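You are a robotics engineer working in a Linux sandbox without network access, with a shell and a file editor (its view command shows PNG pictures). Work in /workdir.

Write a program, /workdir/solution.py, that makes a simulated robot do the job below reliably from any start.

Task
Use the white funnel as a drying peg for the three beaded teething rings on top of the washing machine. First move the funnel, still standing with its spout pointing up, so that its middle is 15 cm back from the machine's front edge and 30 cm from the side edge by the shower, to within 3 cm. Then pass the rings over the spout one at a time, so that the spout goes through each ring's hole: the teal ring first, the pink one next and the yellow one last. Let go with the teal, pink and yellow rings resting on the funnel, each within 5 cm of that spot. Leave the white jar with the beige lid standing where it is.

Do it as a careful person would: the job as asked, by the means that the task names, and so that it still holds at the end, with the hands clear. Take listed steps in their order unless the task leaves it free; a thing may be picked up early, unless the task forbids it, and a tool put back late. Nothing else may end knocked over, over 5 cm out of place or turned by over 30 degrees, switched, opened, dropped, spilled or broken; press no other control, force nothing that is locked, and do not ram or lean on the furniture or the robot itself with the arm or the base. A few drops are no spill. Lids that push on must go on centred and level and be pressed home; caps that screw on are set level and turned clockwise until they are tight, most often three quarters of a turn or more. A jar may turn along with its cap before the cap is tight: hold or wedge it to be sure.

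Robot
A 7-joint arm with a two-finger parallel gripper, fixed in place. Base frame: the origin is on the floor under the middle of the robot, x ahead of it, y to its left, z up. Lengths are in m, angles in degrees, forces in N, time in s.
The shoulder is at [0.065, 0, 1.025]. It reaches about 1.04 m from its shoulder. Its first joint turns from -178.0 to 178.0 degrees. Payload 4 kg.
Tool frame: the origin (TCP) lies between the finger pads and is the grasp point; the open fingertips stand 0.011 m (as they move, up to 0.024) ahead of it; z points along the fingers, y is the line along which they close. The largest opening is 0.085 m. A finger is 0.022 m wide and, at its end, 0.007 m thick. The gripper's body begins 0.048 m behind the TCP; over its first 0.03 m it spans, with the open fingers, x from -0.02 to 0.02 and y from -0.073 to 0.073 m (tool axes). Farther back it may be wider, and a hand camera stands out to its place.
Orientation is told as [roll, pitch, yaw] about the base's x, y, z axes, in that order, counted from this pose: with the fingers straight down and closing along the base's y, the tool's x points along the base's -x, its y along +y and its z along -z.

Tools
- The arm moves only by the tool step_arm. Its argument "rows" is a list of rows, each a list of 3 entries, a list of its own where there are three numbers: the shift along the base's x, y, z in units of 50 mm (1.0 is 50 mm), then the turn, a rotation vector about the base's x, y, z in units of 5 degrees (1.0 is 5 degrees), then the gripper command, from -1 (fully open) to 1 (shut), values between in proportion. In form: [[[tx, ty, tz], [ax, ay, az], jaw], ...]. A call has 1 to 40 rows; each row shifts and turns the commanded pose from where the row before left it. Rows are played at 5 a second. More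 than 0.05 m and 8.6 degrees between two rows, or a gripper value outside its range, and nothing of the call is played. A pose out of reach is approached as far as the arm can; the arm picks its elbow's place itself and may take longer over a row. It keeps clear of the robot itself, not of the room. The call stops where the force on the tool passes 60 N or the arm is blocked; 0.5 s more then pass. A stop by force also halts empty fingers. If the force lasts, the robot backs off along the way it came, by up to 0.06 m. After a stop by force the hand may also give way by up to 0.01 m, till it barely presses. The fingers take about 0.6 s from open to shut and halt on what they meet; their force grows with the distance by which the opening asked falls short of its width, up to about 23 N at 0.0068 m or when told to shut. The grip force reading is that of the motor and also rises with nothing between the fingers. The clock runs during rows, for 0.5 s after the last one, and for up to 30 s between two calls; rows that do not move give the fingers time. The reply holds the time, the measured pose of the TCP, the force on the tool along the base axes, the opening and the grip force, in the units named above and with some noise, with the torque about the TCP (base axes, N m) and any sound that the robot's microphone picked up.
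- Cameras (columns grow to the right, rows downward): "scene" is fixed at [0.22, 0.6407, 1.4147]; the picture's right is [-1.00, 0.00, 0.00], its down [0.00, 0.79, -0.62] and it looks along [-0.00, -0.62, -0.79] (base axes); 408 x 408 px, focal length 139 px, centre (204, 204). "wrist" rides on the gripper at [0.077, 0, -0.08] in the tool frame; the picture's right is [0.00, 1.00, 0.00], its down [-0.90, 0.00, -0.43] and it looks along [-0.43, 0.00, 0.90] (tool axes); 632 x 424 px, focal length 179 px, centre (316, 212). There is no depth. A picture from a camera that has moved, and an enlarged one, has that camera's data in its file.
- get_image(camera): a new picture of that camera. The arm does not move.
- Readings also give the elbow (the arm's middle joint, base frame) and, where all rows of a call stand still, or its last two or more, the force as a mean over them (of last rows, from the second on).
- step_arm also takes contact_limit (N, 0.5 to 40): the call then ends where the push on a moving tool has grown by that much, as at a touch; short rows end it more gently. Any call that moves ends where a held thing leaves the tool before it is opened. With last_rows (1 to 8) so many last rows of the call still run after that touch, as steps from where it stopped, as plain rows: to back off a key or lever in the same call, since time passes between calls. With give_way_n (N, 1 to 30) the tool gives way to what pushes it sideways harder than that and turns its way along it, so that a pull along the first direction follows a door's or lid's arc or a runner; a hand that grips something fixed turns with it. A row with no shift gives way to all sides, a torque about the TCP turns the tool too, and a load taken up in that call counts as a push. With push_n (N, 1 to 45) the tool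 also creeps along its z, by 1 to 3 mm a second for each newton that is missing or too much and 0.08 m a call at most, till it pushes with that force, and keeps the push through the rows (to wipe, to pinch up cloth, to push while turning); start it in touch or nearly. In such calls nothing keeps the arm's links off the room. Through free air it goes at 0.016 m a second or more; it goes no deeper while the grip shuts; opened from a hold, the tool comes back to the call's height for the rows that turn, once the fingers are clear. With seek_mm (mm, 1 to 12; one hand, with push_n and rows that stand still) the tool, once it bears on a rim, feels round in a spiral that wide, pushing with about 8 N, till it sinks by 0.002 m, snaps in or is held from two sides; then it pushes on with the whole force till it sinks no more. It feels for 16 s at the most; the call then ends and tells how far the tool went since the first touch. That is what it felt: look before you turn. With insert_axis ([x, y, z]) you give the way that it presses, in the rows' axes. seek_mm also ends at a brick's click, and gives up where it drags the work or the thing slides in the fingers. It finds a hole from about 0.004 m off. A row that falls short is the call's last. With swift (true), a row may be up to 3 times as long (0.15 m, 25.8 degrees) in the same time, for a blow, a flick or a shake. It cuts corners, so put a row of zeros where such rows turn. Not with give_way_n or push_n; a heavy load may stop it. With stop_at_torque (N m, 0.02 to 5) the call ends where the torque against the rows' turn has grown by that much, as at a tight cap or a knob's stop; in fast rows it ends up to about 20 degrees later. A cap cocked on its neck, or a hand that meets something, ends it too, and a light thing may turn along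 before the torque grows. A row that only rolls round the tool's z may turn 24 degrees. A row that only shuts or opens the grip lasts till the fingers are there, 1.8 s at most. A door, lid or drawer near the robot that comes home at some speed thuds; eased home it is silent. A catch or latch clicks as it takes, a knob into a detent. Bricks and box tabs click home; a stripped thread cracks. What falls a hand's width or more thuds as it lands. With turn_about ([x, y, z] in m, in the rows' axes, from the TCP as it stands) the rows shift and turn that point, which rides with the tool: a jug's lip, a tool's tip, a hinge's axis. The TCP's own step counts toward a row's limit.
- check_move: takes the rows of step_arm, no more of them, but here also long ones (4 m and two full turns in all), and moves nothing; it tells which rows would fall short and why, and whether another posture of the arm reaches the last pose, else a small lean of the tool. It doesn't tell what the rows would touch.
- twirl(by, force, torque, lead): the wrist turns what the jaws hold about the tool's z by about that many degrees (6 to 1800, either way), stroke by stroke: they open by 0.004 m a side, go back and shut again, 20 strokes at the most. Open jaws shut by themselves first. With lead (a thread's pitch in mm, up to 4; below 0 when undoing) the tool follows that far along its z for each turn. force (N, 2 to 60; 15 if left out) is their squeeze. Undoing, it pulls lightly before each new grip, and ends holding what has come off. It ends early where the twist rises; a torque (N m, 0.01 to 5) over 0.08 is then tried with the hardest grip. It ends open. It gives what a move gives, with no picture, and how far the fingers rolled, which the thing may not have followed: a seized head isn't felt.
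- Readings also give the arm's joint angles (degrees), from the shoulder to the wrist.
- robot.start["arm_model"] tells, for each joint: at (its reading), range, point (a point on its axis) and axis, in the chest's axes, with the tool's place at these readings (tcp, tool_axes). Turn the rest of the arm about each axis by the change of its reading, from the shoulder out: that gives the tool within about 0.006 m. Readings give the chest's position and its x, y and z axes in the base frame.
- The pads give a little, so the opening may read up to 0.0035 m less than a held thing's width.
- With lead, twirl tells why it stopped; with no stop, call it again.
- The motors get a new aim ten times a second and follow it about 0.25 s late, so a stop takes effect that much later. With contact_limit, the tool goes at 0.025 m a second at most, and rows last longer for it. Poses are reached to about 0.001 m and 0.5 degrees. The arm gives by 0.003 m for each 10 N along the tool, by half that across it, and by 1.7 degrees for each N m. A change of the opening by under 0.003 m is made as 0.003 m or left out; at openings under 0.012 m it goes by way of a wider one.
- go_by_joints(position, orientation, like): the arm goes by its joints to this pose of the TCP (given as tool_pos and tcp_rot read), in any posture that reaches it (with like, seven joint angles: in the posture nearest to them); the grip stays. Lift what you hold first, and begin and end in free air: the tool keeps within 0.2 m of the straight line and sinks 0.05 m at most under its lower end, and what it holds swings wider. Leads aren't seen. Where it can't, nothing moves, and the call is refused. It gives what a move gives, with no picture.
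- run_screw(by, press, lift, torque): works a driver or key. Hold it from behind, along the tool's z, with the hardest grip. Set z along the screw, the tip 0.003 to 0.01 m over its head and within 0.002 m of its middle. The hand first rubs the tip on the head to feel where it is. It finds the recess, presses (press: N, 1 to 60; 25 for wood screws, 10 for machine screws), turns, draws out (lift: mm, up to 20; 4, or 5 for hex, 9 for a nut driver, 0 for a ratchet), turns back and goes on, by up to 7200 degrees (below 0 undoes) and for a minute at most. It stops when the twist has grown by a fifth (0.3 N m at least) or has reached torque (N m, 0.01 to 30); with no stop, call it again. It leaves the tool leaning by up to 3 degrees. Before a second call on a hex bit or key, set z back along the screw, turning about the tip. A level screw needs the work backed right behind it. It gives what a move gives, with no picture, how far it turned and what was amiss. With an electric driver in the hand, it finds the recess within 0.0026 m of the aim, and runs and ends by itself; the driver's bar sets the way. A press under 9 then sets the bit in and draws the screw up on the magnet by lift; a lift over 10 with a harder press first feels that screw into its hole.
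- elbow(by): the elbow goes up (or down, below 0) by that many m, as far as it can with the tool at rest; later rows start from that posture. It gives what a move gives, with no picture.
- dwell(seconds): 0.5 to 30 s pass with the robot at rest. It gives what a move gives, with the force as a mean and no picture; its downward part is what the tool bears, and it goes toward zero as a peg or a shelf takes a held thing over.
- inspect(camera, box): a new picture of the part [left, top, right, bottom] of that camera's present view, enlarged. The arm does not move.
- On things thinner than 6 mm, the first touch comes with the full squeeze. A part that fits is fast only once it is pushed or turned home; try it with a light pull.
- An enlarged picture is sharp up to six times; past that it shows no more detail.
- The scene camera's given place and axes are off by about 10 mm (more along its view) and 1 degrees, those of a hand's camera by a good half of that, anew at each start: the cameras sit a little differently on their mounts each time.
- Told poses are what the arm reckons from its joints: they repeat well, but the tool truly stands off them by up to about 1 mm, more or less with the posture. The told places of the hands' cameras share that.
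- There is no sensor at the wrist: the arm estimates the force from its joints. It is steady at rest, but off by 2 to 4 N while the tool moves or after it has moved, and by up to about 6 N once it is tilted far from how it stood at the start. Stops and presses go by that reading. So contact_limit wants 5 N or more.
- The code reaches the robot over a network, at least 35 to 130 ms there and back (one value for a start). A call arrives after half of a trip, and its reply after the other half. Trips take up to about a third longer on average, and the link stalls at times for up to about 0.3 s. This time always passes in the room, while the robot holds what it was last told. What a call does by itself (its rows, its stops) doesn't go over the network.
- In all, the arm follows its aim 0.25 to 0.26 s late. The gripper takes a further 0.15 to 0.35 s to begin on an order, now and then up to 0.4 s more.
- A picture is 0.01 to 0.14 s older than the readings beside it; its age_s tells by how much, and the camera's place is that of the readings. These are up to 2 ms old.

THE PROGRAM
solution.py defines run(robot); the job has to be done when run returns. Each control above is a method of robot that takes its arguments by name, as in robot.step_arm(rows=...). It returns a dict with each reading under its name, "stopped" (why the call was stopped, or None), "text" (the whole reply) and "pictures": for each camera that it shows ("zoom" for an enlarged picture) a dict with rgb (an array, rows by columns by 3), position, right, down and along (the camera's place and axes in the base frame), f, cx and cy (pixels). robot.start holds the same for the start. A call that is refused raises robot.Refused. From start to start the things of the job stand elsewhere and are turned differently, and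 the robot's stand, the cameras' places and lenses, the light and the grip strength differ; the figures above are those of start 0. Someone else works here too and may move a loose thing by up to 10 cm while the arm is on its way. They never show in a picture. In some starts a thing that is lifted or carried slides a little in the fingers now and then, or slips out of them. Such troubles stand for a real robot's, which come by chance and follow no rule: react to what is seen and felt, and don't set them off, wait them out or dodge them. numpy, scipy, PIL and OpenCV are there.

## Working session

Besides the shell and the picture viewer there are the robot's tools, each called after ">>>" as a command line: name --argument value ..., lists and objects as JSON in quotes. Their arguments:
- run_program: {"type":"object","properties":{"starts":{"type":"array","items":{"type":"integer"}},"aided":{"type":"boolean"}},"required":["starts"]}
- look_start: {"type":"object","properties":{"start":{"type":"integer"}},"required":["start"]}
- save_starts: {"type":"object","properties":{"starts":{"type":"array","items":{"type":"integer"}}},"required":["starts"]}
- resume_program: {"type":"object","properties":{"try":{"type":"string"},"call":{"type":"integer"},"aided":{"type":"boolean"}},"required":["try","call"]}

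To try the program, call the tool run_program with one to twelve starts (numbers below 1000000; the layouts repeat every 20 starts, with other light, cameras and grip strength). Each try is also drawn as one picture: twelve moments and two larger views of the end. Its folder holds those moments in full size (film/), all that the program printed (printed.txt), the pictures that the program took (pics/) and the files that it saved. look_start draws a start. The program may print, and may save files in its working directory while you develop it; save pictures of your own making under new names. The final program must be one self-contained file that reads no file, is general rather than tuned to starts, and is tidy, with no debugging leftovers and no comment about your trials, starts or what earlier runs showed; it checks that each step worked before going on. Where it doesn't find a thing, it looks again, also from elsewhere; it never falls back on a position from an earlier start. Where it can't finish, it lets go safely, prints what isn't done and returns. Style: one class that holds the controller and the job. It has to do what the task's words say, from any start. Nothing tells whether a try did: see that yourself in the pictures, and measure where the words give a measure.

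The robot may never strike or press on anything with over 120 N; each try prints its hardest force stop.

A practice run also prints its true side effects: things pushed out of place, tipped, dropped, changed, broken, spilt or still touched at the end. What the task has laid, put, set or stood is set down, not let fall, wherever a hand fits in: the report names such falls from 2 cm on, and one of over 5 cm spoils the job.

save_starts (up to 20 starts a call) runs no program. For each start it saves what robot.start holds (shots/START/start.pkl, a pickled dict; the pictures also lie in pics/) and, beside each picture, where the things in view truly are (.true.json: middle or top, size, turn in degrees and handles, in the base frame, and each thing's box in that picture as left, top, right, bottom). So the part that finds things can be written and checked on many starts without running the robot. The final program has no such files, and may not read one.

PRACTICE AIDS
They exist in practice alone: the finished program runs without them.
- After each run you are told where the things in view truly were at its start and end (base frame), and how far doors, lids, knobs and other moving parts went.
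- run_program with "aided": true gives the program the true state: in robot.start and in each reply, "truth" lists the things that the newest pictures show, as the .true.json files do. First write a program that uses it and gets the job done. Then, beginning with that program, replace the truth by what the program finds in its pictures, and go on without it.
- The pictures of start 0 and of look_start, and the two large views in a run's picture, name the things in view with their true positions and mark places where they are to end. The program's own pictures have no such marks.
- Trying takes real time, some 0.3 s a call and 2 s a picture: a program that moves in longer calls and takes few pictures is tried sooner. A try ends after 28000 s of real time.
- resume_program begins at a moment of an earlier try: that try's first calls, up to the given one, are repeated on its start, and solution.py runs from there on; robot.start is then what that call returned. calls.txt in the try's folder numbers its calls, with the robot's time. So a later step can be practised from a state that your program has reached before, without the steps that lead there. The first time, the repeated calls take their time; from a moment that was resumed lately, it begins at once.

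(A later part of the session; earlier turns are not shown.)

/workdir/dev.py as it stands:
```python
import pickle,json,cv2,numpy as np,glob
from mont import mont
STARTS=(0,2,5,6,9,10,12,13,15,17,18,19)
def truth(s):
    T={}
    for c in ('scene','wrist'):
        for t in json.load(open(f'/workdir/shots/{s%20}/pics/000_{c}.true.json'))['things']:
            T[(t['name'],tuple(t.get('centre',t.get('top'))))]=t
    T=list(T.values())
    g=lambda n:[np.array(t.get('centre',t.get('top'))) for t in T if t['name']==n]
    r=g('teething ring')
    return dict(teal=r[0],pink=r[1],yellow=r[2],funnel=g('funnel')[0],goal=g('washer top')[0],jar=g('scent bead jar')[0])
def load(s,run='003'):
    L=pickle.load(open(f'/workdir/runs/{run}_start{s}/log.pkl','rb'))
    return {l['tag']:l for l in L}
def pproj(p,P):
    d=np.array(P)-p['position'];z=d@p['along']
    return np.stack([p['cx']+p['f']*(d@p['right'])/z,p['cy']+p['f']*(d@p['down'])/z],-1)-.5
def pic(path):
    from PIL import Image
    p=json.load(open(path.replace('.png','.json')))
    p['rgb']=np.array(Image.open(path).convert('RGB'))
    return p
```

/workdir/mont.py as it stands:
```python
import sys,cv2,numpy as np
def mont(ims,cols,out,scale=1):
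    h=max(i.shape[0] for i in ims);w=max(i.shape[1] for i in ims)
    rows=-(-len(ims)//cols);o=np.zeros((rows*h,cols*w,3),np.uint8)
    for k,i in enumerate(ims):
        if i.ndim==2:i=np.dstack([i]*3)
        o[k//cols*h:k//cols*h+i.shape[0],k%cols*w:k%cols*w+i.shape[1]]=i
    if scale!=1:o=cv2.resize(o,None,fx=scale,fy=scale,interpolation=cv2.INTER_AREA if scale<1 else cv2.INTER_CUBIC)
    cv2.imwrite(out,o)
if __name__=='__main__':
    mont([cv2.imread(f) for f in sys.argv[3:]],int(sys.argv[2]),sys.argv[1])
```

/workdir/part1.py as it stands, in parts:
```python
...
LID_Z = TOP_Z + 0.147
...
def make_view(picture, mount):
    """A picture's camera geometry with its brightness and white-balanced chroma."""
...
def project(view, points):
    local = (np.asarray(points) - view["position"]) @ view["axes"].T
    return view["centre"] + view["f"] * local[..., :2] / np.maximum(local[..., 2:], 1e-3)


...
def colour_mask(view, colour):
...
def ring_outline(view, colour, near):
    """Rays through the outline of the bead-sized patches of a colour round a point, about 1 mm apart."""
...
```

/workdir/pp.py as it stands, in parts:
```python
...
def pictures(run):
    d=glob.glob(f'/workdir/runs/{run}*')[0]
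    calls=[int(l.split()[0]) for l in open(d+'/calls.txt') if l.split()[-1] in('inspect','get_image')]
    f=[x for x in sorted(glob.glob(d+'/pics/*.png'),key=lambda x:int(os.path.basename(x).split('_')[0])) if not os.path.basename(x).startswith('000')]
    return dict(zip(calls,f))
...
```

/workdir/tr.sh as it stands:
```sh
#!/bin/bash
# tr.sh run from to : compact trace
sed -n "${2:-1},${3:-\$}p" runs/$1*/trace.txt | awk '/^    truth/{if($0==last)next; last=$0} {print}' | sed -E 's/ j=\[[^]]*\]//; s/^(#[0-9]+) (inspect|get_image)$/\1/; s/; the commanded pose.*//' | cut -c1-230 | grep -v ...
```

```bash
cd /workdir && f(){ grep -v 'best_heading\|spot_funnel\|survey()' | sed -E 's/^(#[0-9]+) t=[0-9.]+/\1/' | cut -c1-190; }; echo S6; ./tr.sh 010_start6 66 125 | f | head -48; echo S1; ./tr.sh 010_start1 20 50 | f | head -14;  echo S2; grep -n 'note_things\|survey' runs/010_start2/trace.txt | head -14
```

```text
S6
    truth funn[0.391, 0.324, 0.912]/0 teet[0.206, 0.467, 0.858]/0 teet[0.35, 0.559, 0.858]/0 teet[0.264, 0.372, 0.858]/0
fit_ring(teal, [0.2062, 0.4666, 0.8585]) -> {centre=[0.2057, 0.4671, 0.8623] normal=[-0.0024, -0.001, 1.0] n=(293, 293) s=1}
#33 n=2 [0.2052, 0.4645, 1.0369] [-0.1, 19.8, -106.8] F[1.9, 1.3, 0.4] w=0.0853 g=0.1  
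#34 n=8 [0.2053, 0.4639, 0.9019] [-0.1, 19.8, -106.8] F[0.9, 1.4, 0.6] w=0.0853 g=0.2  
fit_ring(teal, [0.2057, 0.4671, 0.8585]) -> {centre=[0.2059, 0.4675, 0.8615] normal=[-0.0018, -0.0057, 1.0] n=(294, 294) s=1}
#36 n=3 [0.2043, 0.4647, 0.8886] [0.2, 20.3, -106.7] F[1.9, 1.7, 1.1] w=0.0853 g=0.1  
#37 n=2 [0.2058, 0.4652, 0.8896] [-0.1, 19.9, -106.8] F[1.2, 1.7, 0.5] w=0.0853 g=0.0  
#38 n=2 [0.205, 0.4642, 0.8894] [-0.1, 19.9, -106.8] F[0.4, 1.7, 0.8] w=0.0853 g=0.1  
#39 n=5c [0.2043, 0.4649, 0.871] [0.2, 20.3, -106.6] F[1.7, 1.5, 1.6] w=0.0853 g=0.0  
#40 n=3 [0.2036, 0.465, 0.8721] [0.1, 20.3, -106.7] F[-0.3, 0.3, 3.3] w=0.0588 g=5.8 stopped in row 3: the held thing left the tool
#41 n=3 [0.2044, 0.4657, 0.8716] [0.0, 20.3, -106.5] F[0.8, 1.2, 3.5] w=0.0609 g=10.0 stopped in row 3: the held thing left the tool
#42 n=3 [0.2041, 0.4655, 0.8707] [0.0, 20.2, -106.5] F[1.1, 1.0, 1.1] w=0.0655 g=0.0 stopped in row 3: the held thing left the tool
#43 n=3 [0.2044, 0.4654, 0.8716] [0.0, 20.4, -106.6] F[2.3, 2.0, 4.4] w=0.0609 g=1.6  
#44 n=3 [0.2042, 0.465, 0.872] [0.0, 20.4, -106.6] F[1.4, 0.9, 4.4] w=0.0592 g=16.9  
#45 n=3 [0.2034, 0.4648, 0.8723] [0.0, 20.3, -106.6] F[-0.1, 0.4, 5.2] w=0.0571 g=3.5  
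#46 n=3 [0.2034, 0.4649, 0.8723] [0.0, 20.3, -106.6] F[0.2, 0.7, 5.1] w=0.0571 g=3.8  
#47 n=3 [0.2034, 0.4649, 0.8723] [0.0, 20.3, -106.6] F[0.1, 0.7, 5.2] w=0.0571 g=4.2  
#48 n=4 [0.2059, 0.465, 0.8969] [0.0, 20.1, -106.6] F[2.1, 0.8, 0.4] w=0.0571 g=3.1  
pick_ring(teal) -> True
#49 n=3 [0.22, 0.4548, 0.8966] [-0.1, 19.7, -106.8] F[1.7, 1.5, -0.5] w=0.0571 g=3.2  
#50 n=7 [0.2202, 0.4541, 1.013] [0.0, 20.3, -106.6] F[1.8, 1.1, 0.5] w=0.0571 g=3.1  
#51 n=15 [0.3604, 0.2913, 1.0128] [0.0, 19.8, -135.3] F[1.1, 0.7, 1.3] w=0.0571 g=2.8  
    truth funn[0.391, 0.324, 0.912]/0 teet[0.365, 0.297, 0.999]/0 teet[0.35, 0.559, 0.858]/0 teet[0.264, 0.372, 0.858]/0
spot_spout([0.3918, 0.3237, 0.975], 0.012) -> [0.3919, 0.3239, 0.975]
fit_ring(teal, [0.3625, 0.2934, 1.0001], [0.7034, -0.7108, 0.0], 0.8397) -> {centre=[0.3652, 0.2967, 1.001] normal=[-0.0138, 0.027, 0.9995] n=(197, 202) s=0.8981}
#54 n=5 [0.3866, 0.3189, 1.0123] [0.1, 20.1, -135.3] F[1.2, 0.0, 0.1] w=0.0571 g=3.6  
    truth funn[0.391, 0.324, 0.912]/0 teet[0.391, 0.324, 0.998]/0 teet[0.35, 0.559, 0.858]/0 teet[0.264, 0.372, 0.858]/0
fit_ring(teal, [0.3887, 0.321, 0.9996], [0.703, -0.7112, 0.0016], 0.8397) -> None
thread_ring() -> False
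    truth funn[0.391, 0.324, 0.912]/0 teet[0.391, 0.324, 0.999]/0 teet[0.35, 0.559, 0.858]/0 teet[0.264, 0.372, 0.858]/0
note_things() -> {'pink', 'jar', 'yellow'}
free_place(teal) -> [0.4112, 0.1885, 0.8585]
#58 n=2 [0.3867, 0.3186, 1.0375] [0.1, 20.1, -135.3] F[1.6, 1.2, 0.3] w=0.0571 g=2.9  
#59 n=6 [0.4087, 0.1864, 1.0377] [-0.2, 19.9, -151.8] F[0.6, 0.7, 1.1] w=0.0571 g=3.4  
#60 n=8 [0.4085, 0.1872, 0.903] [-0.2, 19.9, -151.7] F[-0.6, 0.3, 0.1] w=0.0571 g=3.4  
#61 n=6c [0.4085, 0.1879, 0.8744] [0.4, 20.0, -151.6] F[-0.1, 0.8, 1.2] w=0.0571 g=2.9  
lay_ring_down() -> None
#62 n=3 [0.4086, 0.1879, 0.8746] [0.4, 20.0, -151.6] F[-0.1, 0.7, 1.5] w=0.0853 g=0.1  
#63 n=3 [0.4086, 0.1879, 0.8746] [0.4, 20.0, -151.6] F[-0.1, 0.7, 1.4] w=0.0853 g=0.0  
#64 n=7 [0.4085, 0.1868, 1.0366] [0.2, 20.2, -151.6] F[0.6, 0.9, 0.8] w=0.0853 g=0.1  
#65 n=6 [0.3523, 0.3016, 1.0469] [-0.3, 20.0, -151.8] F[0.8, -0.7, 0.7] w=0.0853 g=0.1  
    truth funn[0.391, 0.324, 0.912]/0 teet[0.415, 0.191, 0.858]/0 teet[0.35, 0.559, 0.858]/0 teet[0.264, 0.372, 0.858]/0
spot_spout([0.3918, 0.3223, 0.975], 0.04) -> [0.3916, 0.3236, 0.975]
fit_ring(teal, [0.3916, 0.3236, 0.918]) -> None
ring_is_seated(teal) -> False
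#67 n=7 [0.285, 0.2176, 1.1808] [-0.2, 19.8, -135.4] F[1.6, 1.6, 1.3] w=0.0853 g=0.0  
S1
#9 n=7 [0.5203, 0.1758, 1.0459] [-0.1, 19.7, -151.8] F[-1.3, -0.3, -2.0] w=0.0853 g=0.0  
    truth funn[0.559, 0.198, 0.912]/0 teet[0.309, 0.388, 0.858]/0 teet[0.406, 0.559, 0.858]/0 teet[0.434, 0.385, 0.858]/0
spot_spout([0.56, 0.1974, 0.975], 0.04) -> [0.5592, 0.1981, 0.975]
note_things() -> {'yellow', 'jar', 'pink', 'teal'}
funnel_target() -> ([0.5337, 0.3225, 0.975], 0.02221)
#12 n=6 [0.5543, 0.1958, 1.0151] [0.4, 20.2, -151.6] F[-0.8, -1.0, -2.5] w=0.0454 g=0.0  
    truth funn[0.602, 0.277, 0.912]/0 teet[0.309, 0.388, 0.858]/0 teet[0.406, 0.559, 0.858]/0 teet[0.434, 0.385, 0.858]/0
spot_spout([0.5592, 0.1981, 0.975], 0.008) -> None
move_funnel() -> None
#14 n=2 [0.5538, 0.1958, 1.0379] [-0.1, 20.1, -151.8] F[-2.6, -1.1, -2.0] w=0.0454 g=0.0  
#15 n=8 [0.4273, 0.2165, 1.1797] [-0.1, 20.0, -134.9] F[-1.7, -2.0, -1.9] w=0.0454 g=0.2  
note_things() -> {'yellow', 'jar', 'pink', 'teal'}
#18 n=8 [0.5652, 0.2546, 1.0456] [-0.1, 19.8, -149.7] F[-3.1, -0.2, -1.7] w=0.0454 g=0.0  
spot_spout([0.603, 0.2773, 0.975], 0.04) -> [0.6022, 0.2772, 0.975]
S2
15:note_things() -> {'yellow', 'jar', 'teal', 'pink'}
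19:survey() -> set()
27:note_things() -> {'yellow', 'jar', 'teal', 'pink'}
51:note_things() -> {'yellow', 'teal', 'pink'}
58:note_things() -> {'yellow', 'teal', 'pink'}
62:note_things() -> {'yellow', 'teal', 'pink'}
66:note_things() -> {'yellow', 'teal', 'pink'}
67:survey() -> {'jar'}
72:note_things() -> {'yellow', 'teal', 'pink'}
87:note_things() -> {'yellow', 'jar', 'teal', 'pink'}
91:survey() -> set()
96:note_things() -> {'yellow', 'teal', 'pink'}
140:note_things() -> {'yellow', 'pink'}
147:note_things() -> {'yellow', 'jar', 'pink'}
```

View /workdir/runs/010_start6/film.png

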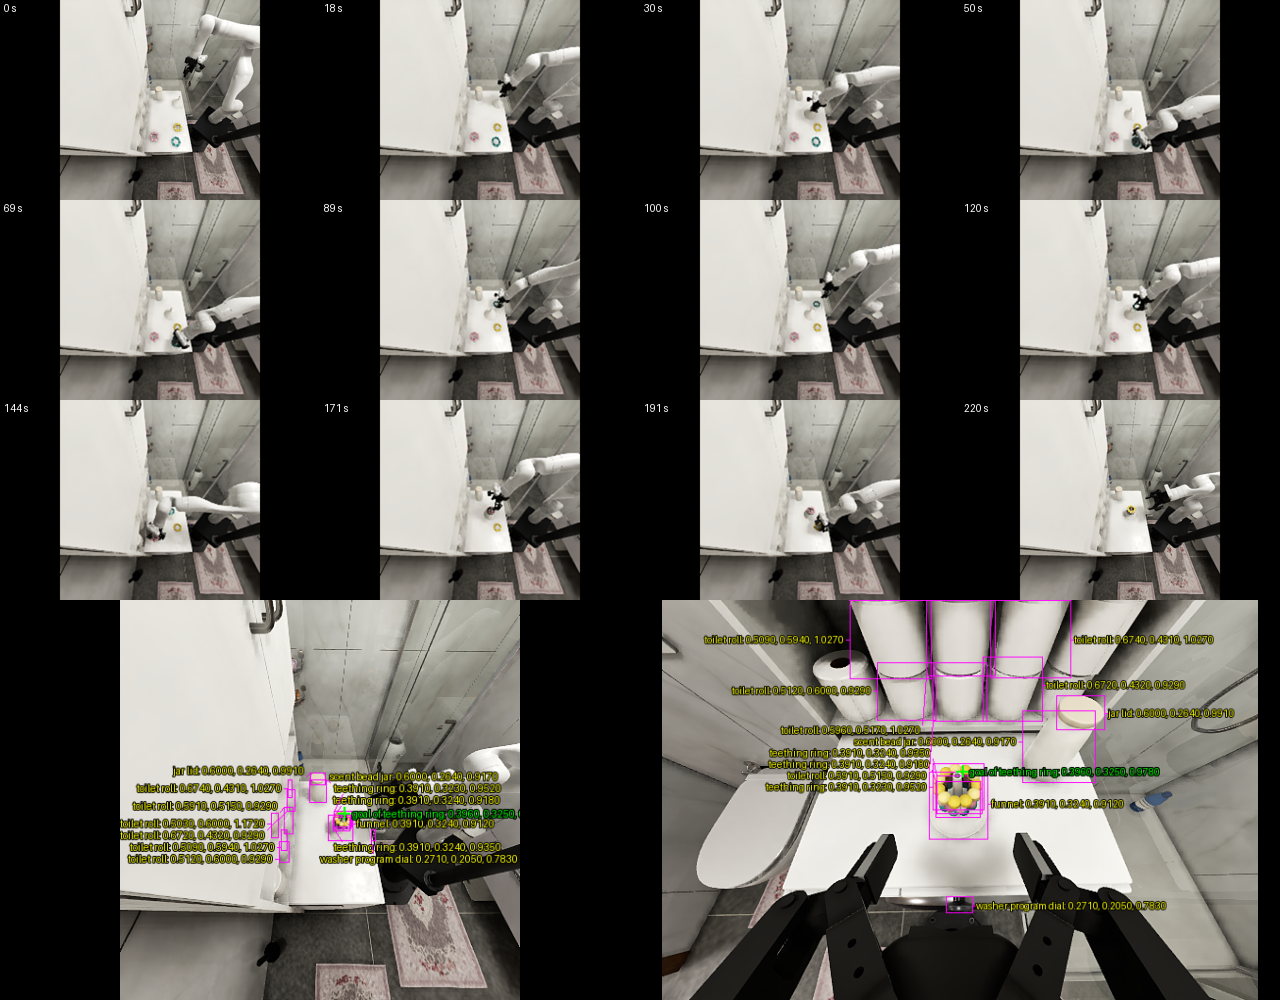

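```bash
cd /workdir && export OMP_NUM_THREADS=1 OPENBLAS_NUM_THREADS=1 && grep -n 'get_image' runs/010_start2/trace.txt | head -12 | tr '\n' ' '; cat >> dev.py <<'EOF'
def mount_of(run):
    import re
    d=glob.glob(f'/workdir/runs/{run}*')[0]
    l=[l for l in open(d+'/trace.txt') if l.startswith('fit_mount')][-1]
    return np.array(eval(re.search(r'\[.*\]',l).group(0)))
def view_of(run,call):
    from pp import pictures
    from part1 import make_view
    p=pic(pictures(run)[call]); v=make_view(p,mount_of(run)); v['rgb']=p['rgb']; return v
def show(ims,cols,out='v/a.png',scale=1):
    from PIL import Image
    ims=[np.dstack([i]*3) if i.ndim==2 else i for i in ims]; ims=[(i*255 if i.dtype!=np.uint8 else i).clip(0,255).astype(np.uint8) for i in ims]
    while len(ims)%cols: ims.append(ims[0]*0)
    a=np.vstack([np.hstack(ims[i:i+cols]) for i in range(0,len(ims),cols)])
    im=Image.fromarray(a); im.resize((int(im.width*scale),int(im.height*scale)),Image.LANCZOS).save(out)
EOF
python3 - <<'EOF'
from dev import *
from part1 import *
ims=[]
v=view_of('010_start6',55); near=np.array([.391,.324,1.0])
o=ring_outline(v,'teal',near); print(len(o))
im=v['rgb'].copy(); p=project(v,v['position']+o).round().astype(int)
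for q in p: cv2.circle(im,tuple(map(int,q)),1,(255,0,0),-1)
ims+=[im,colour_mask(v,'teal')]
import re
calls=[int(re.match(r'#(\d+)',l).group(1)) for l in open('runs/010_start2/trace.txt') if 'get_image' in l]
for c in (calls[2],calls[4]):
    v=view_of('010_start2',c); ims+=[v['rgb'],colour_mask(v,'beige')]
    q=project(v,np.array([.709,.228,LID_Z])).round().astype(int); print(c,v['grey'][q[1],q[0]],v['chroma'][q[1]-2:q[1]+3,q[0]-2:q[0]+3].mean((0,1)))
show(ims,2)
EOF
```

```text
2:#2 get_image 10:#6 get_image 13:#7 get_image 25:#11 get_image 49:#26 get_image 56:#29 get_image 60:#31 get_image 64:#33 get_image 70:#35 get_image 85:#42 get_image 94:#45 get_image 138:#69 get_image 258
7 0.9873685 [0.01919045 0.06182618]
26 0.99283886 [-0.00306191  0.02664233]
```

View /workdir/v/a.png

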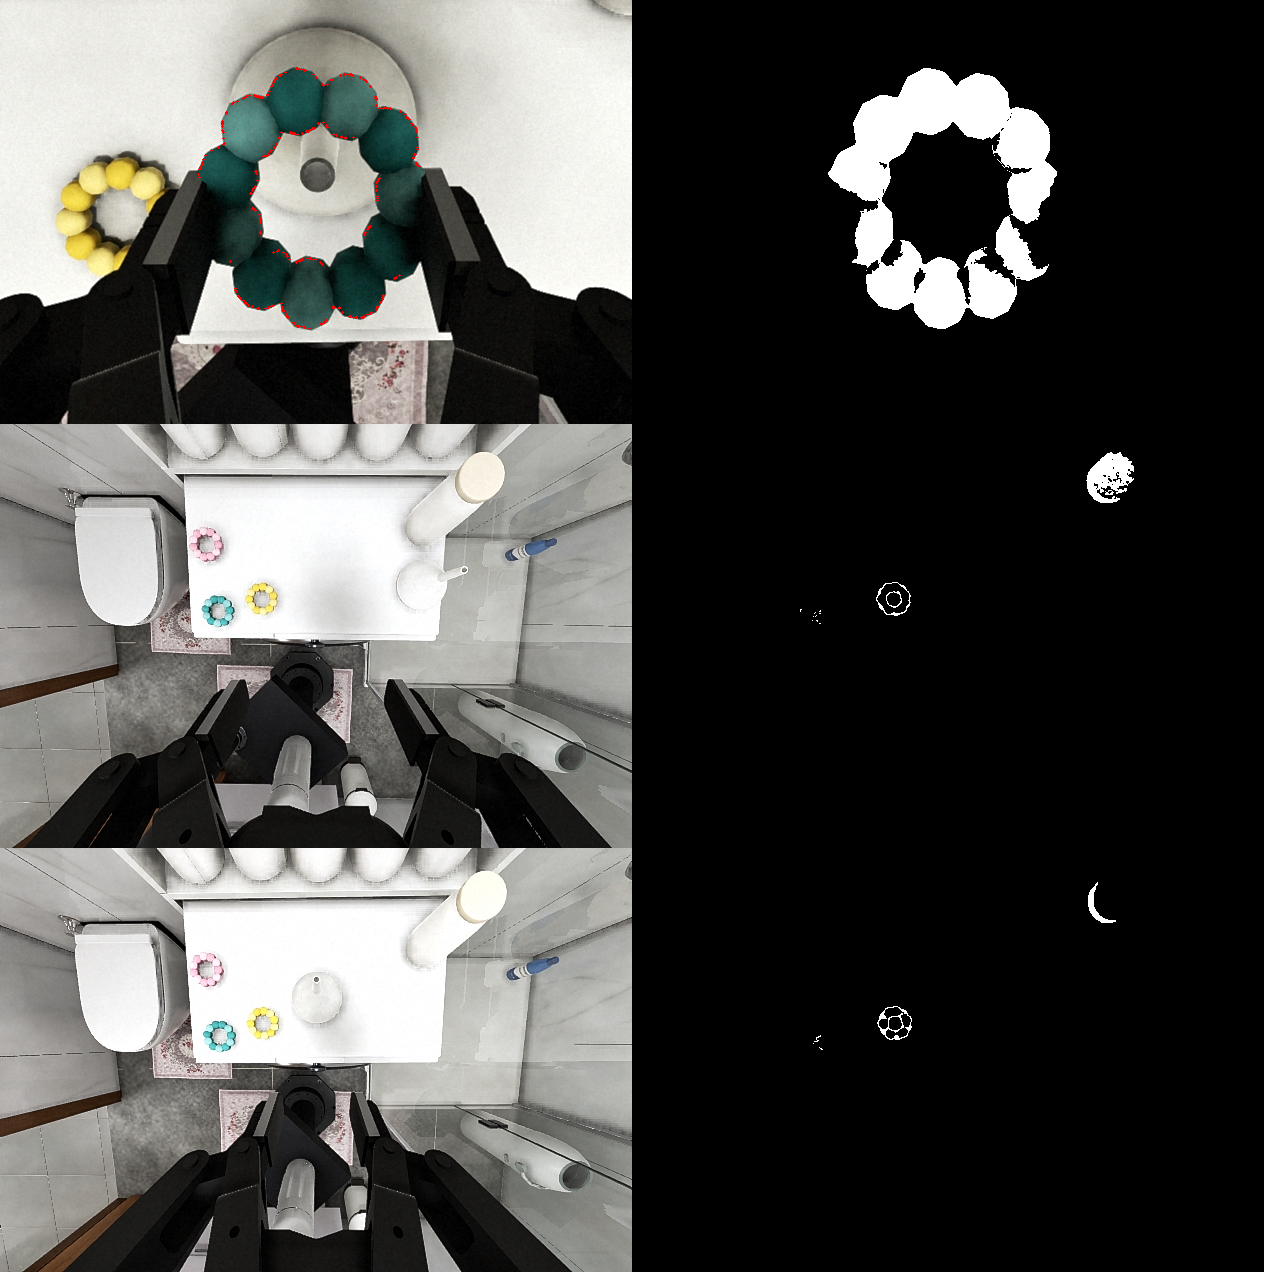

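```bash
cd /workdir && cat part1.py
```

```text
"""Stand the funnel on its spot on the washing machine and pass three rings over its spout.

Everything is located with the wrist camera, whose mount is first calibrated on the outline of
the open gripper. The hand works tilted, so that the camera looks straight down and the spout
passes beside the palm while a ring is lowered all the way to its seat.
Lengths are in metres and angles in degrees unless a name says otherwise.
"""

import cv2
import numpy as np
from scipy.ndimage import map_coordinates
from scipy.optimize import least_squares
from scipy.spatial.transform import Rotation

# The job.
ORDER = ("teal", "pink", "yellow")
SPOT_FROM_FRONT = 0.15
SPOT_FROM_SIDE = 0.30

# The washing machine; the cabinet and the shower screen are measured from its front and side edge.
TOP_Z = 0.85
TOP_WIDTH = 0.60
CABINET_FROM_FRONT = 0.345
SCREEN_FROM_SIDE = 0.06

# The things on it.
FUNNEL_RADIUS = 0.0575
CONE_HEIGHT = 0.07
SPOUT_RADIUS = 0.008
SPOUT_Z = TOP_Z + 0.125
JAR_RADIUS = 0.046
LID_RADIUS = 0.033
LID_Z = TOP_Z + 0.147
BEADS = 11
BEAD_CIRCLE = 0.0278
BEAD_RADIUS = 0.0092
RING_RADIUS = BEAD_CIRCLE + BEAD_RADIUS
RING_HEIGHT = 0.017
RING_Z = TOP_Z + RING_HEIGHT / 2
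FIRST_SEAT_Z = TOP_Z + 0.068

# Direction and least strength of each colour in the white-balanced chroma plane.
HUES = {"teal": (207, 0.15), "pink": (10, 0.075), "yellow": (84, 0.28), "beige": (78, 0.04)}

# A ring counts as seen when this many points of its outline, about 1 mm apart, fit its shape.
LEAST_OUTLINE = 100

# The nominal wrist camera (its place, and its right, down and along axes) in the tool frame.
CAMERA_PLACE = np.array([0.0764, -0.0004, -0.0784])
CAMERA_AXES = np.array([[0, 1, 0], [-0.9027, 0, -0.4302], [-0.4302, 0, 0.9027]])

# Straight edges in the outline of one half of the open gripper: end points in the tool frame, mm.
GRIPPER_EDGES = np.array([
    [[6.5, -43.1, 10.8], [-6.5, -43.25, 11.1]],
    [[-11.55, -43.4, 4.0], [-10.65, -42.9, -25.0]],
    [[-10.9, -46.2, -26.65], [-10.45, -44.3, -26.9]],
    [[9.9, -14.8, -48.9], [9.9, -8.5, -48.9]],
    [[9.95, -6.9, -49.25], [9.9, -1.5, -50.65]],
    [[10.15, -15.4, -49.8], [10.05, -15.4, -50.6]],
    [[7.2, -56.05, -23.5], [7.2, -56.05, -13.0]],
])

# The robot and how it is driven.
SHOULDER = np.array([0.065, 0.0, 1.025])
WRIST_BEHIND_TCP = 0.31
WRIST_REACH = (0.26, 0.70)
FULL_OPENING = 0.085
SPOUT_OPENING = 0.045
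RING_OPENING = 0.056
TILT = 20.0
TRAVEL_Z = LID_Z + 0.04
TOUCH = 7.0
ROW_TIME, ROW_SHIFT, ROW_TURN, MOST_ROWS = 0.2, 0.05, 5.0, 40

UP = np.array([0.0, 0.0, 1.0])


# ---------------------------------------------------------------- geometry

def level(heading):
    """The horizontal unit vector of a heading."""
    return np.array([np.cos(np.radians(heading)), np.sin(np.radians(heading)), 0.0])


def bearing(vector):
    """The heading of a vector."""
    return np.degrees(np.arctan2(vector[1], vector[0]))


def wrapped(angle):
    return (angle + 180.0) % 360.0 - 180.0


def at_height(point, z):
    return np.array([point[0], point[1], z])


def apart(a, b):
    """Horizontal distance."""
    return np.linalg.norm(np.asarray(a)[..., :2] - np.asarray(b)[..., :2], axis=-1)


def plane_grid(centre, heading, half_width, half_depth, step):
    """Points of a level grid whose columns run to the right of the heading and rows along it."""
    across = np.arange(-round(half_width / step), round(half_width / step) + 1) * step
    along = np.arange(-round(half_depth / step), round(half_depth / step) + 1) * step
    return centre + across[None, :, None] * level(heading - 90) + along[:, None, None] * level(heading)


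def attitude(heading, tilt):
    """Tool axes (columns) with the fingers leaning forward along the heading and the camera on top."""
    sin, cos = np.sin(np.radians(tilt)), np.cos(np.radians(tilt))
    ahead = level(heading)
    return np.column_stack([cos * ahead + sin * UP, level(heading - 90), sin * ahead - cos * UP])


def fingertip(opening):
    """How far the fingertips stand ahead of the TCP; they swing forward on their links as they close."""
    return np.sqrt(0.057 ** 2 - (opening / 2 - 0.006) ** 2) - 0.0325


def finger_depth(opening):
    """How far the lowest corner of the fingers lies under the TCP of the tilted hand."""
    return fingertip(opening) * np.cos(np.radians(TILT)) + 0.011 * np.sin(np.radians(TILT)) + 0.001


def hand_balls(opening):
    """The hand, its camera and the wrist as balls (x, y, z, radius) in the tool frame."""
    half, tip = opening / 2, fingertip(opening)
    side = [(x, half + 0.0035, tip - 0.0035, 0.004) for x in (-0.0075, 0, 0.0075)]
    side += [(x, half + 0.007, tip - back, 0.007) for x in (-0.005, 0.005) for back in (0.015, 0.028)]
    side += [(x, half + 0.014, tip - 0.045, 0.014) for x in (-0.006, 0.006)]
    side += [(0, 0.042 + half / 4, -0.063, 0.022), (0, 0.045, -0.09, 0.022), (0, 0.02, -0.068, 0.02),
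             (0.055, 0.025, -0.17, 0.03)]
    middle = [(0.083, 0, -0.092, 0.03), (0.055, 0, -0.115, 0.02), (0, 0, -0.11, 0.042), (0, 0, -0.16, 0.048),
              (0, 0, -0.22, 0.05), (0, 0, -WRIST_BEHIND_TCP, 0.065)]
    return np.vstack([side, np.array(side) * [1, -1, 1, 1], middle])


def off_post(points, post):
    """Distance of points from an upright cylinder, given as (place, radius, height of its top)."""
    place, radius, top = post
    beside, above = apart(points, place) - radius, points[..., 2] - top
    return np.hypot(np.maximum(beside, 0), np.maximum(above, 0)) + np.minimum(np.maximum(beside, above), 0)


def seat_z(number):
    """Height of a ring's centre on the funnel; the lowest ring has number 0."""
    return FIRST_SEAT_Z + number * RING_HEIGHT


# ---------------------------------------------------------------- pictures

def on_mount(position, axes, mount):
    """A camera's place and axes, corrected by a shift and a rotation vector in its own frame."""
    return position + mount[:3] @ axes, Rotation.from_rotvec(mount[3:6]).as_matrix() @ axes


def make_view(picture, mount):
    """A picture's camera geometry with its brightness and white-balanced chroma."""
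    told = np.array([picture["right"], picture["down"], picture["along"]], float)
    position, axes = on_mount(np.array(picture["position"], float), told, mount)
    rgb = cv2.GaussianBlur(np.asarray(picture["rgb"], np.float32), (0, 0), 0.7)
    grey = rgb.mean(2) + 1e-3
    bright = grey >= np.percentile(grey, 60)
    white = np.median(rgb[bright] / grey[bright][:, None], 0)
    full = float(np.percentile(grey, 90))
    log = np.log(rgb / white / full + 0.04)
    chroma = np.dstack([log[..., 0] - log[..., 1], (log[..., 0] + log[..., 1]) / 2 - log[..., 2]])
    return {"position": position, "axes": axes, "f": picture["f"], "grey": grey / full, "chroma": chroma,
            "centre": np.array([picture["cx"], picture["cy"]]) - 0.5}


def project(view, points):
    local = (np.asarray(points) - view["position"]) @ view["axes"].T
    return view["centre"] + view["f"] * local[..., :2] / np.maximum(local[..., 2:], 1e-3)


def rays(view, pixels):
    flat = (np.asarray(pixels, float) - view["centre"]) / view["f"]
    way = np.concatenate([flat, np.ones_like(flat[..., :1])], -1) @ view["axes"]
    return way / np.linalg.norm(way, axis=-1, keepdims=True)


def sample(view, image, grid, outside=0.0):
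    """The image as it appears on a grid of points in the room."""
    pixels = np.clip(project(view, grid), -1e4, 1e4).astype(np.float32)
    return cv2.remap(image.astype(np.float32), pixels, None, cv2.INTER_LINEAR,
                     borderMode=cv2.BORDER_CONSTANT, borderValue=outside)


def blurred(image, sigma):
    return cv2.GaussianBlur(image, (0, 0), sigma)


def band_mean(image, inner, outer):
    """At each pixel, the mean over the band between two radii (in pixels)."""
    span = np.arange(-int(outer) - 1, int(outer) + 2)
    radius = np.hypot(span[:, None], span[None, :])
    kernel = ((radius >= inner) & (radius <= outer)).astype(np.float32)
    return cv2.filter2D(image, -1, kernel / kernel.sum(), borderType=cv2.BORDER_CONSTANT)


def peak(score, grid):
    """The grid point with the highest score, and that score."""
    index = np.unravel_index(np.argmax(score), score.shape)
    return grid[index].copy(), float(score[index])


def colour_mask(view, colour):
    hue, least = HUES[colour]
    along, across = view["chroma"] @ level(hue)[:2], view["chroma"] @ level(hue + 90)[:2]
    mask = (along > least + 0.02 / view["grey"]) & (np.abs(across) < 0.03 + 0.4 * along)
    if colour == "beige":
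        return mask & (along < HUES["yellow"][1]) & (view["grey"] > 0.6)
    return mask & (view["grey"] > 0.1)


# ---------------------------------------------------------------- finding things

def fit_mount(view):
    """The camera's mounting error, from the open gripper's outline against a bright ground.

    Returns the mount and the share of the modelled outline that it explains.
    """
    dark = (cv2.resize(view["grey"], None, fx=2, fy=2, interpolation=cv2.INTER_CUBIC) < 0.42).astype(np.uint8)
    field = cv2.distanceTransform(1 - dark, cv2.DIST_L2, 5) - cv2.distanceTransform(dark, cv2.DIST_L2, 5)
    field = blurred((field - np.sign(field) / 2) / 2, 1.5)
    half = np.linspace(GRIPPER_EDGES[:, 0], GRIPPER_EDGES[:, 1], 8).reshape(-1, 3) / 1000
    outline = np.vstack([half, half * [1, -1, 1]])

    def off_outline(points, position=CAMERA_PLACE, axes=CAMERA_AXES):
        pixels = project(dict(view, position=position, axes=axes), points) * 2 + 0.5
        return map_coordinates(field, [pixels[..., 1], pixels[..., 0]], order=1, cval=50.0)

    def misfit(x):
        return off_outline(outline, *on_mount(CAMERA_PLACE, CAMERA_AXES, x)) - x[6]

    span = np.linspace(-0.018, 0.018, 25)
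    shifts = np.stack(np.meshgrid(span, span, span), -1).reshape(-1, 3)
    rough = np.minimum(np.abs(off_outline(outline[::3] - (shifts @ CAMERA_AXES)[:, None])), 10).mean(1)
    fits = []
    for shift in shifts[np.argsort(rough)[:4]]:
        x = np.r_[shift, np.zeros(4)]
        for tolerance in (4.0, 1.5, 0.5):
            fit = least_squares(lambda x: np.r_[misfit(x), 10 * x[3:6], x[6]], x, loss="cauchy",
                                f_scale=tolerance, x_scale=[1e-3] * 3 + [3e-3] * 3 + [1], max_nfev=40)
            x = fit.x
        fits.append(fit)
    best = min(fits, key=lambda fit: fit.cost).x
    return best[:6], float(np.mean(np.abs(misfit(best)) < 0.7))


def find_top(view, near, headings, reach, step):
    """The machine's top as a bright rectangle, with the middle of its front edge within reach of near.

    Returns that middle, the heading from the front to the back, and how clear the edges are (to 1).
    """
    wide, deep, gap = round(TOP_WIDTH / 2 / step), round(0.14 / step), max(1, round(0.004 / step))
    best = (near, headings[0], -1.0)
    for heading in headings:
        grid = plane_grid(near, heading, reach + 0.32, reach + 0.30, step)
        grey = sample(view, view["grey"], grid, np.nan)

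        def rise(axis):
            before, after = np.roll(grey, gap, axis), np.roll(grey, -gap, axis)
            return np.nan_to_num(np.tanh((after - before) / 0.25) * (np.maximum(before, after) > 0.7))

        front = cv2.blur(rise(0), (2 * wide + 1, 1))
        sides = np.roll(cv2.blur(rise(1), (1, 2 * deep + 1)), -deep, 0)
        score = (front + np.roll(sides, wide, 1) - np.roll(sides, -wide, 1)) / 3
        middle, clear = peak(np.where(apart(grid, near) <= reach, score, -1), grid)
        if clear > best[2]:
            best = (middle, heading, clear)
    return best


def spot_ring(view, colour, grid, step):
    """Where on the grid a ring of this colour lies, and how complete it looks (to 1)."""
    mask = sample(view, colour_mask(view, colour), grid)
    score = (band_mean(mask, (BEAD_CIRCLE - 0.006) / step, (BEAD_CIRCLE + 0.006) / step)
             - 0.5 * band_mean(mask, 0, 0.012 / step)
             - band_mean(mask, (RING_RADIUS + 0.006) / step, (RING_RADIUS + 0.016) / step))
    return peak(score, grid)


def spot_lid(view, grid, step):
    """Where on the grid the jar's beige lid is, and how complete it looks (to 1)."""
    mask = sample(view, colour_mask(view, "beige"), grid)
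    score = (band_mean(mask, 0, LID_RADIUS / step)
             - 0.5 * band_mean(mask, LID_RADIUS / step + 1, (LID_RADIUS + 0.012) / step))
    return peak(score, grid)


def hole_map(view, grid, step):
    """How much each grid point looks like the spout's tip: a dark dot with brightness all round (to 1)."""
    grey = blurred(sample(view, view["grey"], grid), 0.0004 / step)

    def brightest(angle):
        shifts = np.round(np.outer([0.0053, 0.0064, 0.0075, 0.0086], level(angle)[:2]) / step).astype(int)
        return np.max([np.roll(grey, tuple(shift), (0, 1)) for shift in shifts], 0)

    around = np.min([brightest(angle) for angle in range(0, 360, 30)], 0)
    return (around - band_mean(grey, 0, 0.004 / step)) / (around + 0.15)


def spot_spout(view, near, reach):
    """The spout's tip, if the view shows it within reach of near."""
    step = 0.0004
    grid = plane_grid(near, 0, reach + 0.012, reach + 0.012, step)
    holes = blurred(hole_map(view, grid, step), 1.5)
    tip, clear = peak(holes * (apart(grid, near) < reach), grid)
    if clear < 0.25:
        return None
    weights = np.maximum(holes - 0.6 * clear, 0) * (apart(grid, tip) < 0.005)
    return np.tensordot(weights, grid, 2) / weights.sum()


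def rim_map(view, grid, step):
    """How much of the thin shadow round the funnel's rim shows about each grid point (to 1)."""
    grey = np.log(sample(view, view["grey"], grid) + 0.05)
    shadow = np.tanh((blurred(grey, 0.005 / step) - blurred(grey, 0.001 / step)) / 0.015)
    return (band_mean(shadow, FUNNEL_RADIUS / step, (FUNNEL_RADIUS + 0.004) / step)
            - band_mean(shadow, (FUNNEL_RADIUS - 0.007) / step, (FUNNEL_RADIUS - 0.002) / step)) / 2


def spot_funnel(view, grid, step):
    """Where on the grid (at the spout's height) an upright funnel stands, and how clearly."""
    slack = np.ones((5, 5), np.uint8)
    rim = cv2.dilate(rim_map(view, grid - (SPOUT_Z - TOP_Z) * UP, step), slack)
    return peak(rim * (1 + 2 * np.clip(hole_map(view, grid, step), 0, 1)), grid)


def bead_centres(centre, lean, phase):
    """The beads of a ring that leans by a rotation vector (rad) and is turned by phase (rad)."""
    angles = phase + np.arange(BEADS) * 2 * np.pi / BEADS
    flat = BEAD_CIRCLE * np.column_stack([np.cos(angles), np.sin(angles), np.zeros(BEADS)])
    return centre + Rotation.from_rotvec([lean[0], lean[1], 0]).apply(flat)


def ring_outline(view, colour, near):
    """Rays through the outline of the bead-sized patches of a colour round a point, about 1 mm apart."""
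    per_mm = view["f"] / np.linalg.norm(near - view["position"]) / 1000
    bead = cv2.getStructuringElement(cv2.MORPH_ELLIPSE, (2 * int(3 * per_mm) + 1,) * 2)
    mask = cv2.morphologyEx(cv2.medianBlur(colour_mask(view, colour).astype(np.uint8), 5), cv2.MORPH_OPEN, bead)
    edge = mask > cv2.erode(mask, np.ones((3, 3), np.uint8))
    edge &= cv2.erode(view["grey"], np.ones((9, 9), np.uint8)) > 0.09
    outline = rays(view, np.argwhere(edge)[:, ::-1])
    outline = outline[np.linalg.norm(np.cross(outline, near - view["position"]), axis=1) < RING_RADIUS + 0.02]
    return outline[np.random.default_rng(0).random(len(outline)) < 0.8 / per_mm]


def fit_ring(view, colour, near, across=np.zeros(3), flattened=1.0):
    """Fits a circle of beads to the outline of a ring of this colour, starting from near.

    A grip flattens the soft ring along the unit vector across, to about the given part of its width.
    Returns the ring's centre and normal, or None if too little of such a ring shows.
    """
    outline, guess = ring_outline(view, colour, near), near - view["position"]
    if len(outline) < LEAST_OUTLINE:
        return None

    def rounding(x):
        return np.eye(3) + (1 / x[7] - 1) * np.outer(across, across)

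    def misfit(x):
        way, beads = outline @ rounding(x), bead_centres(x[:3] @ rounding(x), x[3:5], x[5])
        nearest = ((beads ** 2).sum(1) - (way @ beads.T) ** 2 / (way ** 2).sum(1)[:, None]).min(1)
        return 1000 * (np.sqrt(np.maximum(nearest, 0)) - x[6])

    def solve(x, tolerance):
        return least_squares(
            lambda x: np.r_[misfit(x), 2 * x[3:5], 3000 * (x[6] - BEAD_RADIUS), 10 * (x[7] - flattened)],
            x, loss="cauchy", f_scale=tolerance, x_scale=[1e-3] * 3 + [0.05] * 3 + [1e-3, 0.03], max_nfev=25)

    fits = []
    for lean in ((0, 0), (0.5, 0), (-0.5, 0), (0, 0.5), (0, -0.5)):
        for phase in np.arange(3) * 2 * np.pi / BEADS / 3:
            fits.append(solve(solve(np.r_[guess, lean, phase, BEAD_RADIUS, flattened], 3.0).x, 0.5))
        best = min(fits, key=lambda fit: fit.cost).x
        fitting = np.abs(misfit(best)) < 0.8
        if fitting.mean() > 0.85:
            break
    if fitting.sum() < LEAST_OUTLINE or np.linalg.norm(best[:3] - guess) > 0.05:
        return None
    normal = Rotation.from_rotvec([*best[3:5], 0]).apply(UP) @ rounding(best)
    return {"centre": view["position"] + best[:3], "normal": normal / np.linalg.norm(normal) * np.sign(normal[2]),
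            "n": (int(fitting.sum()), len(fitting)), "s": best[7]}
```

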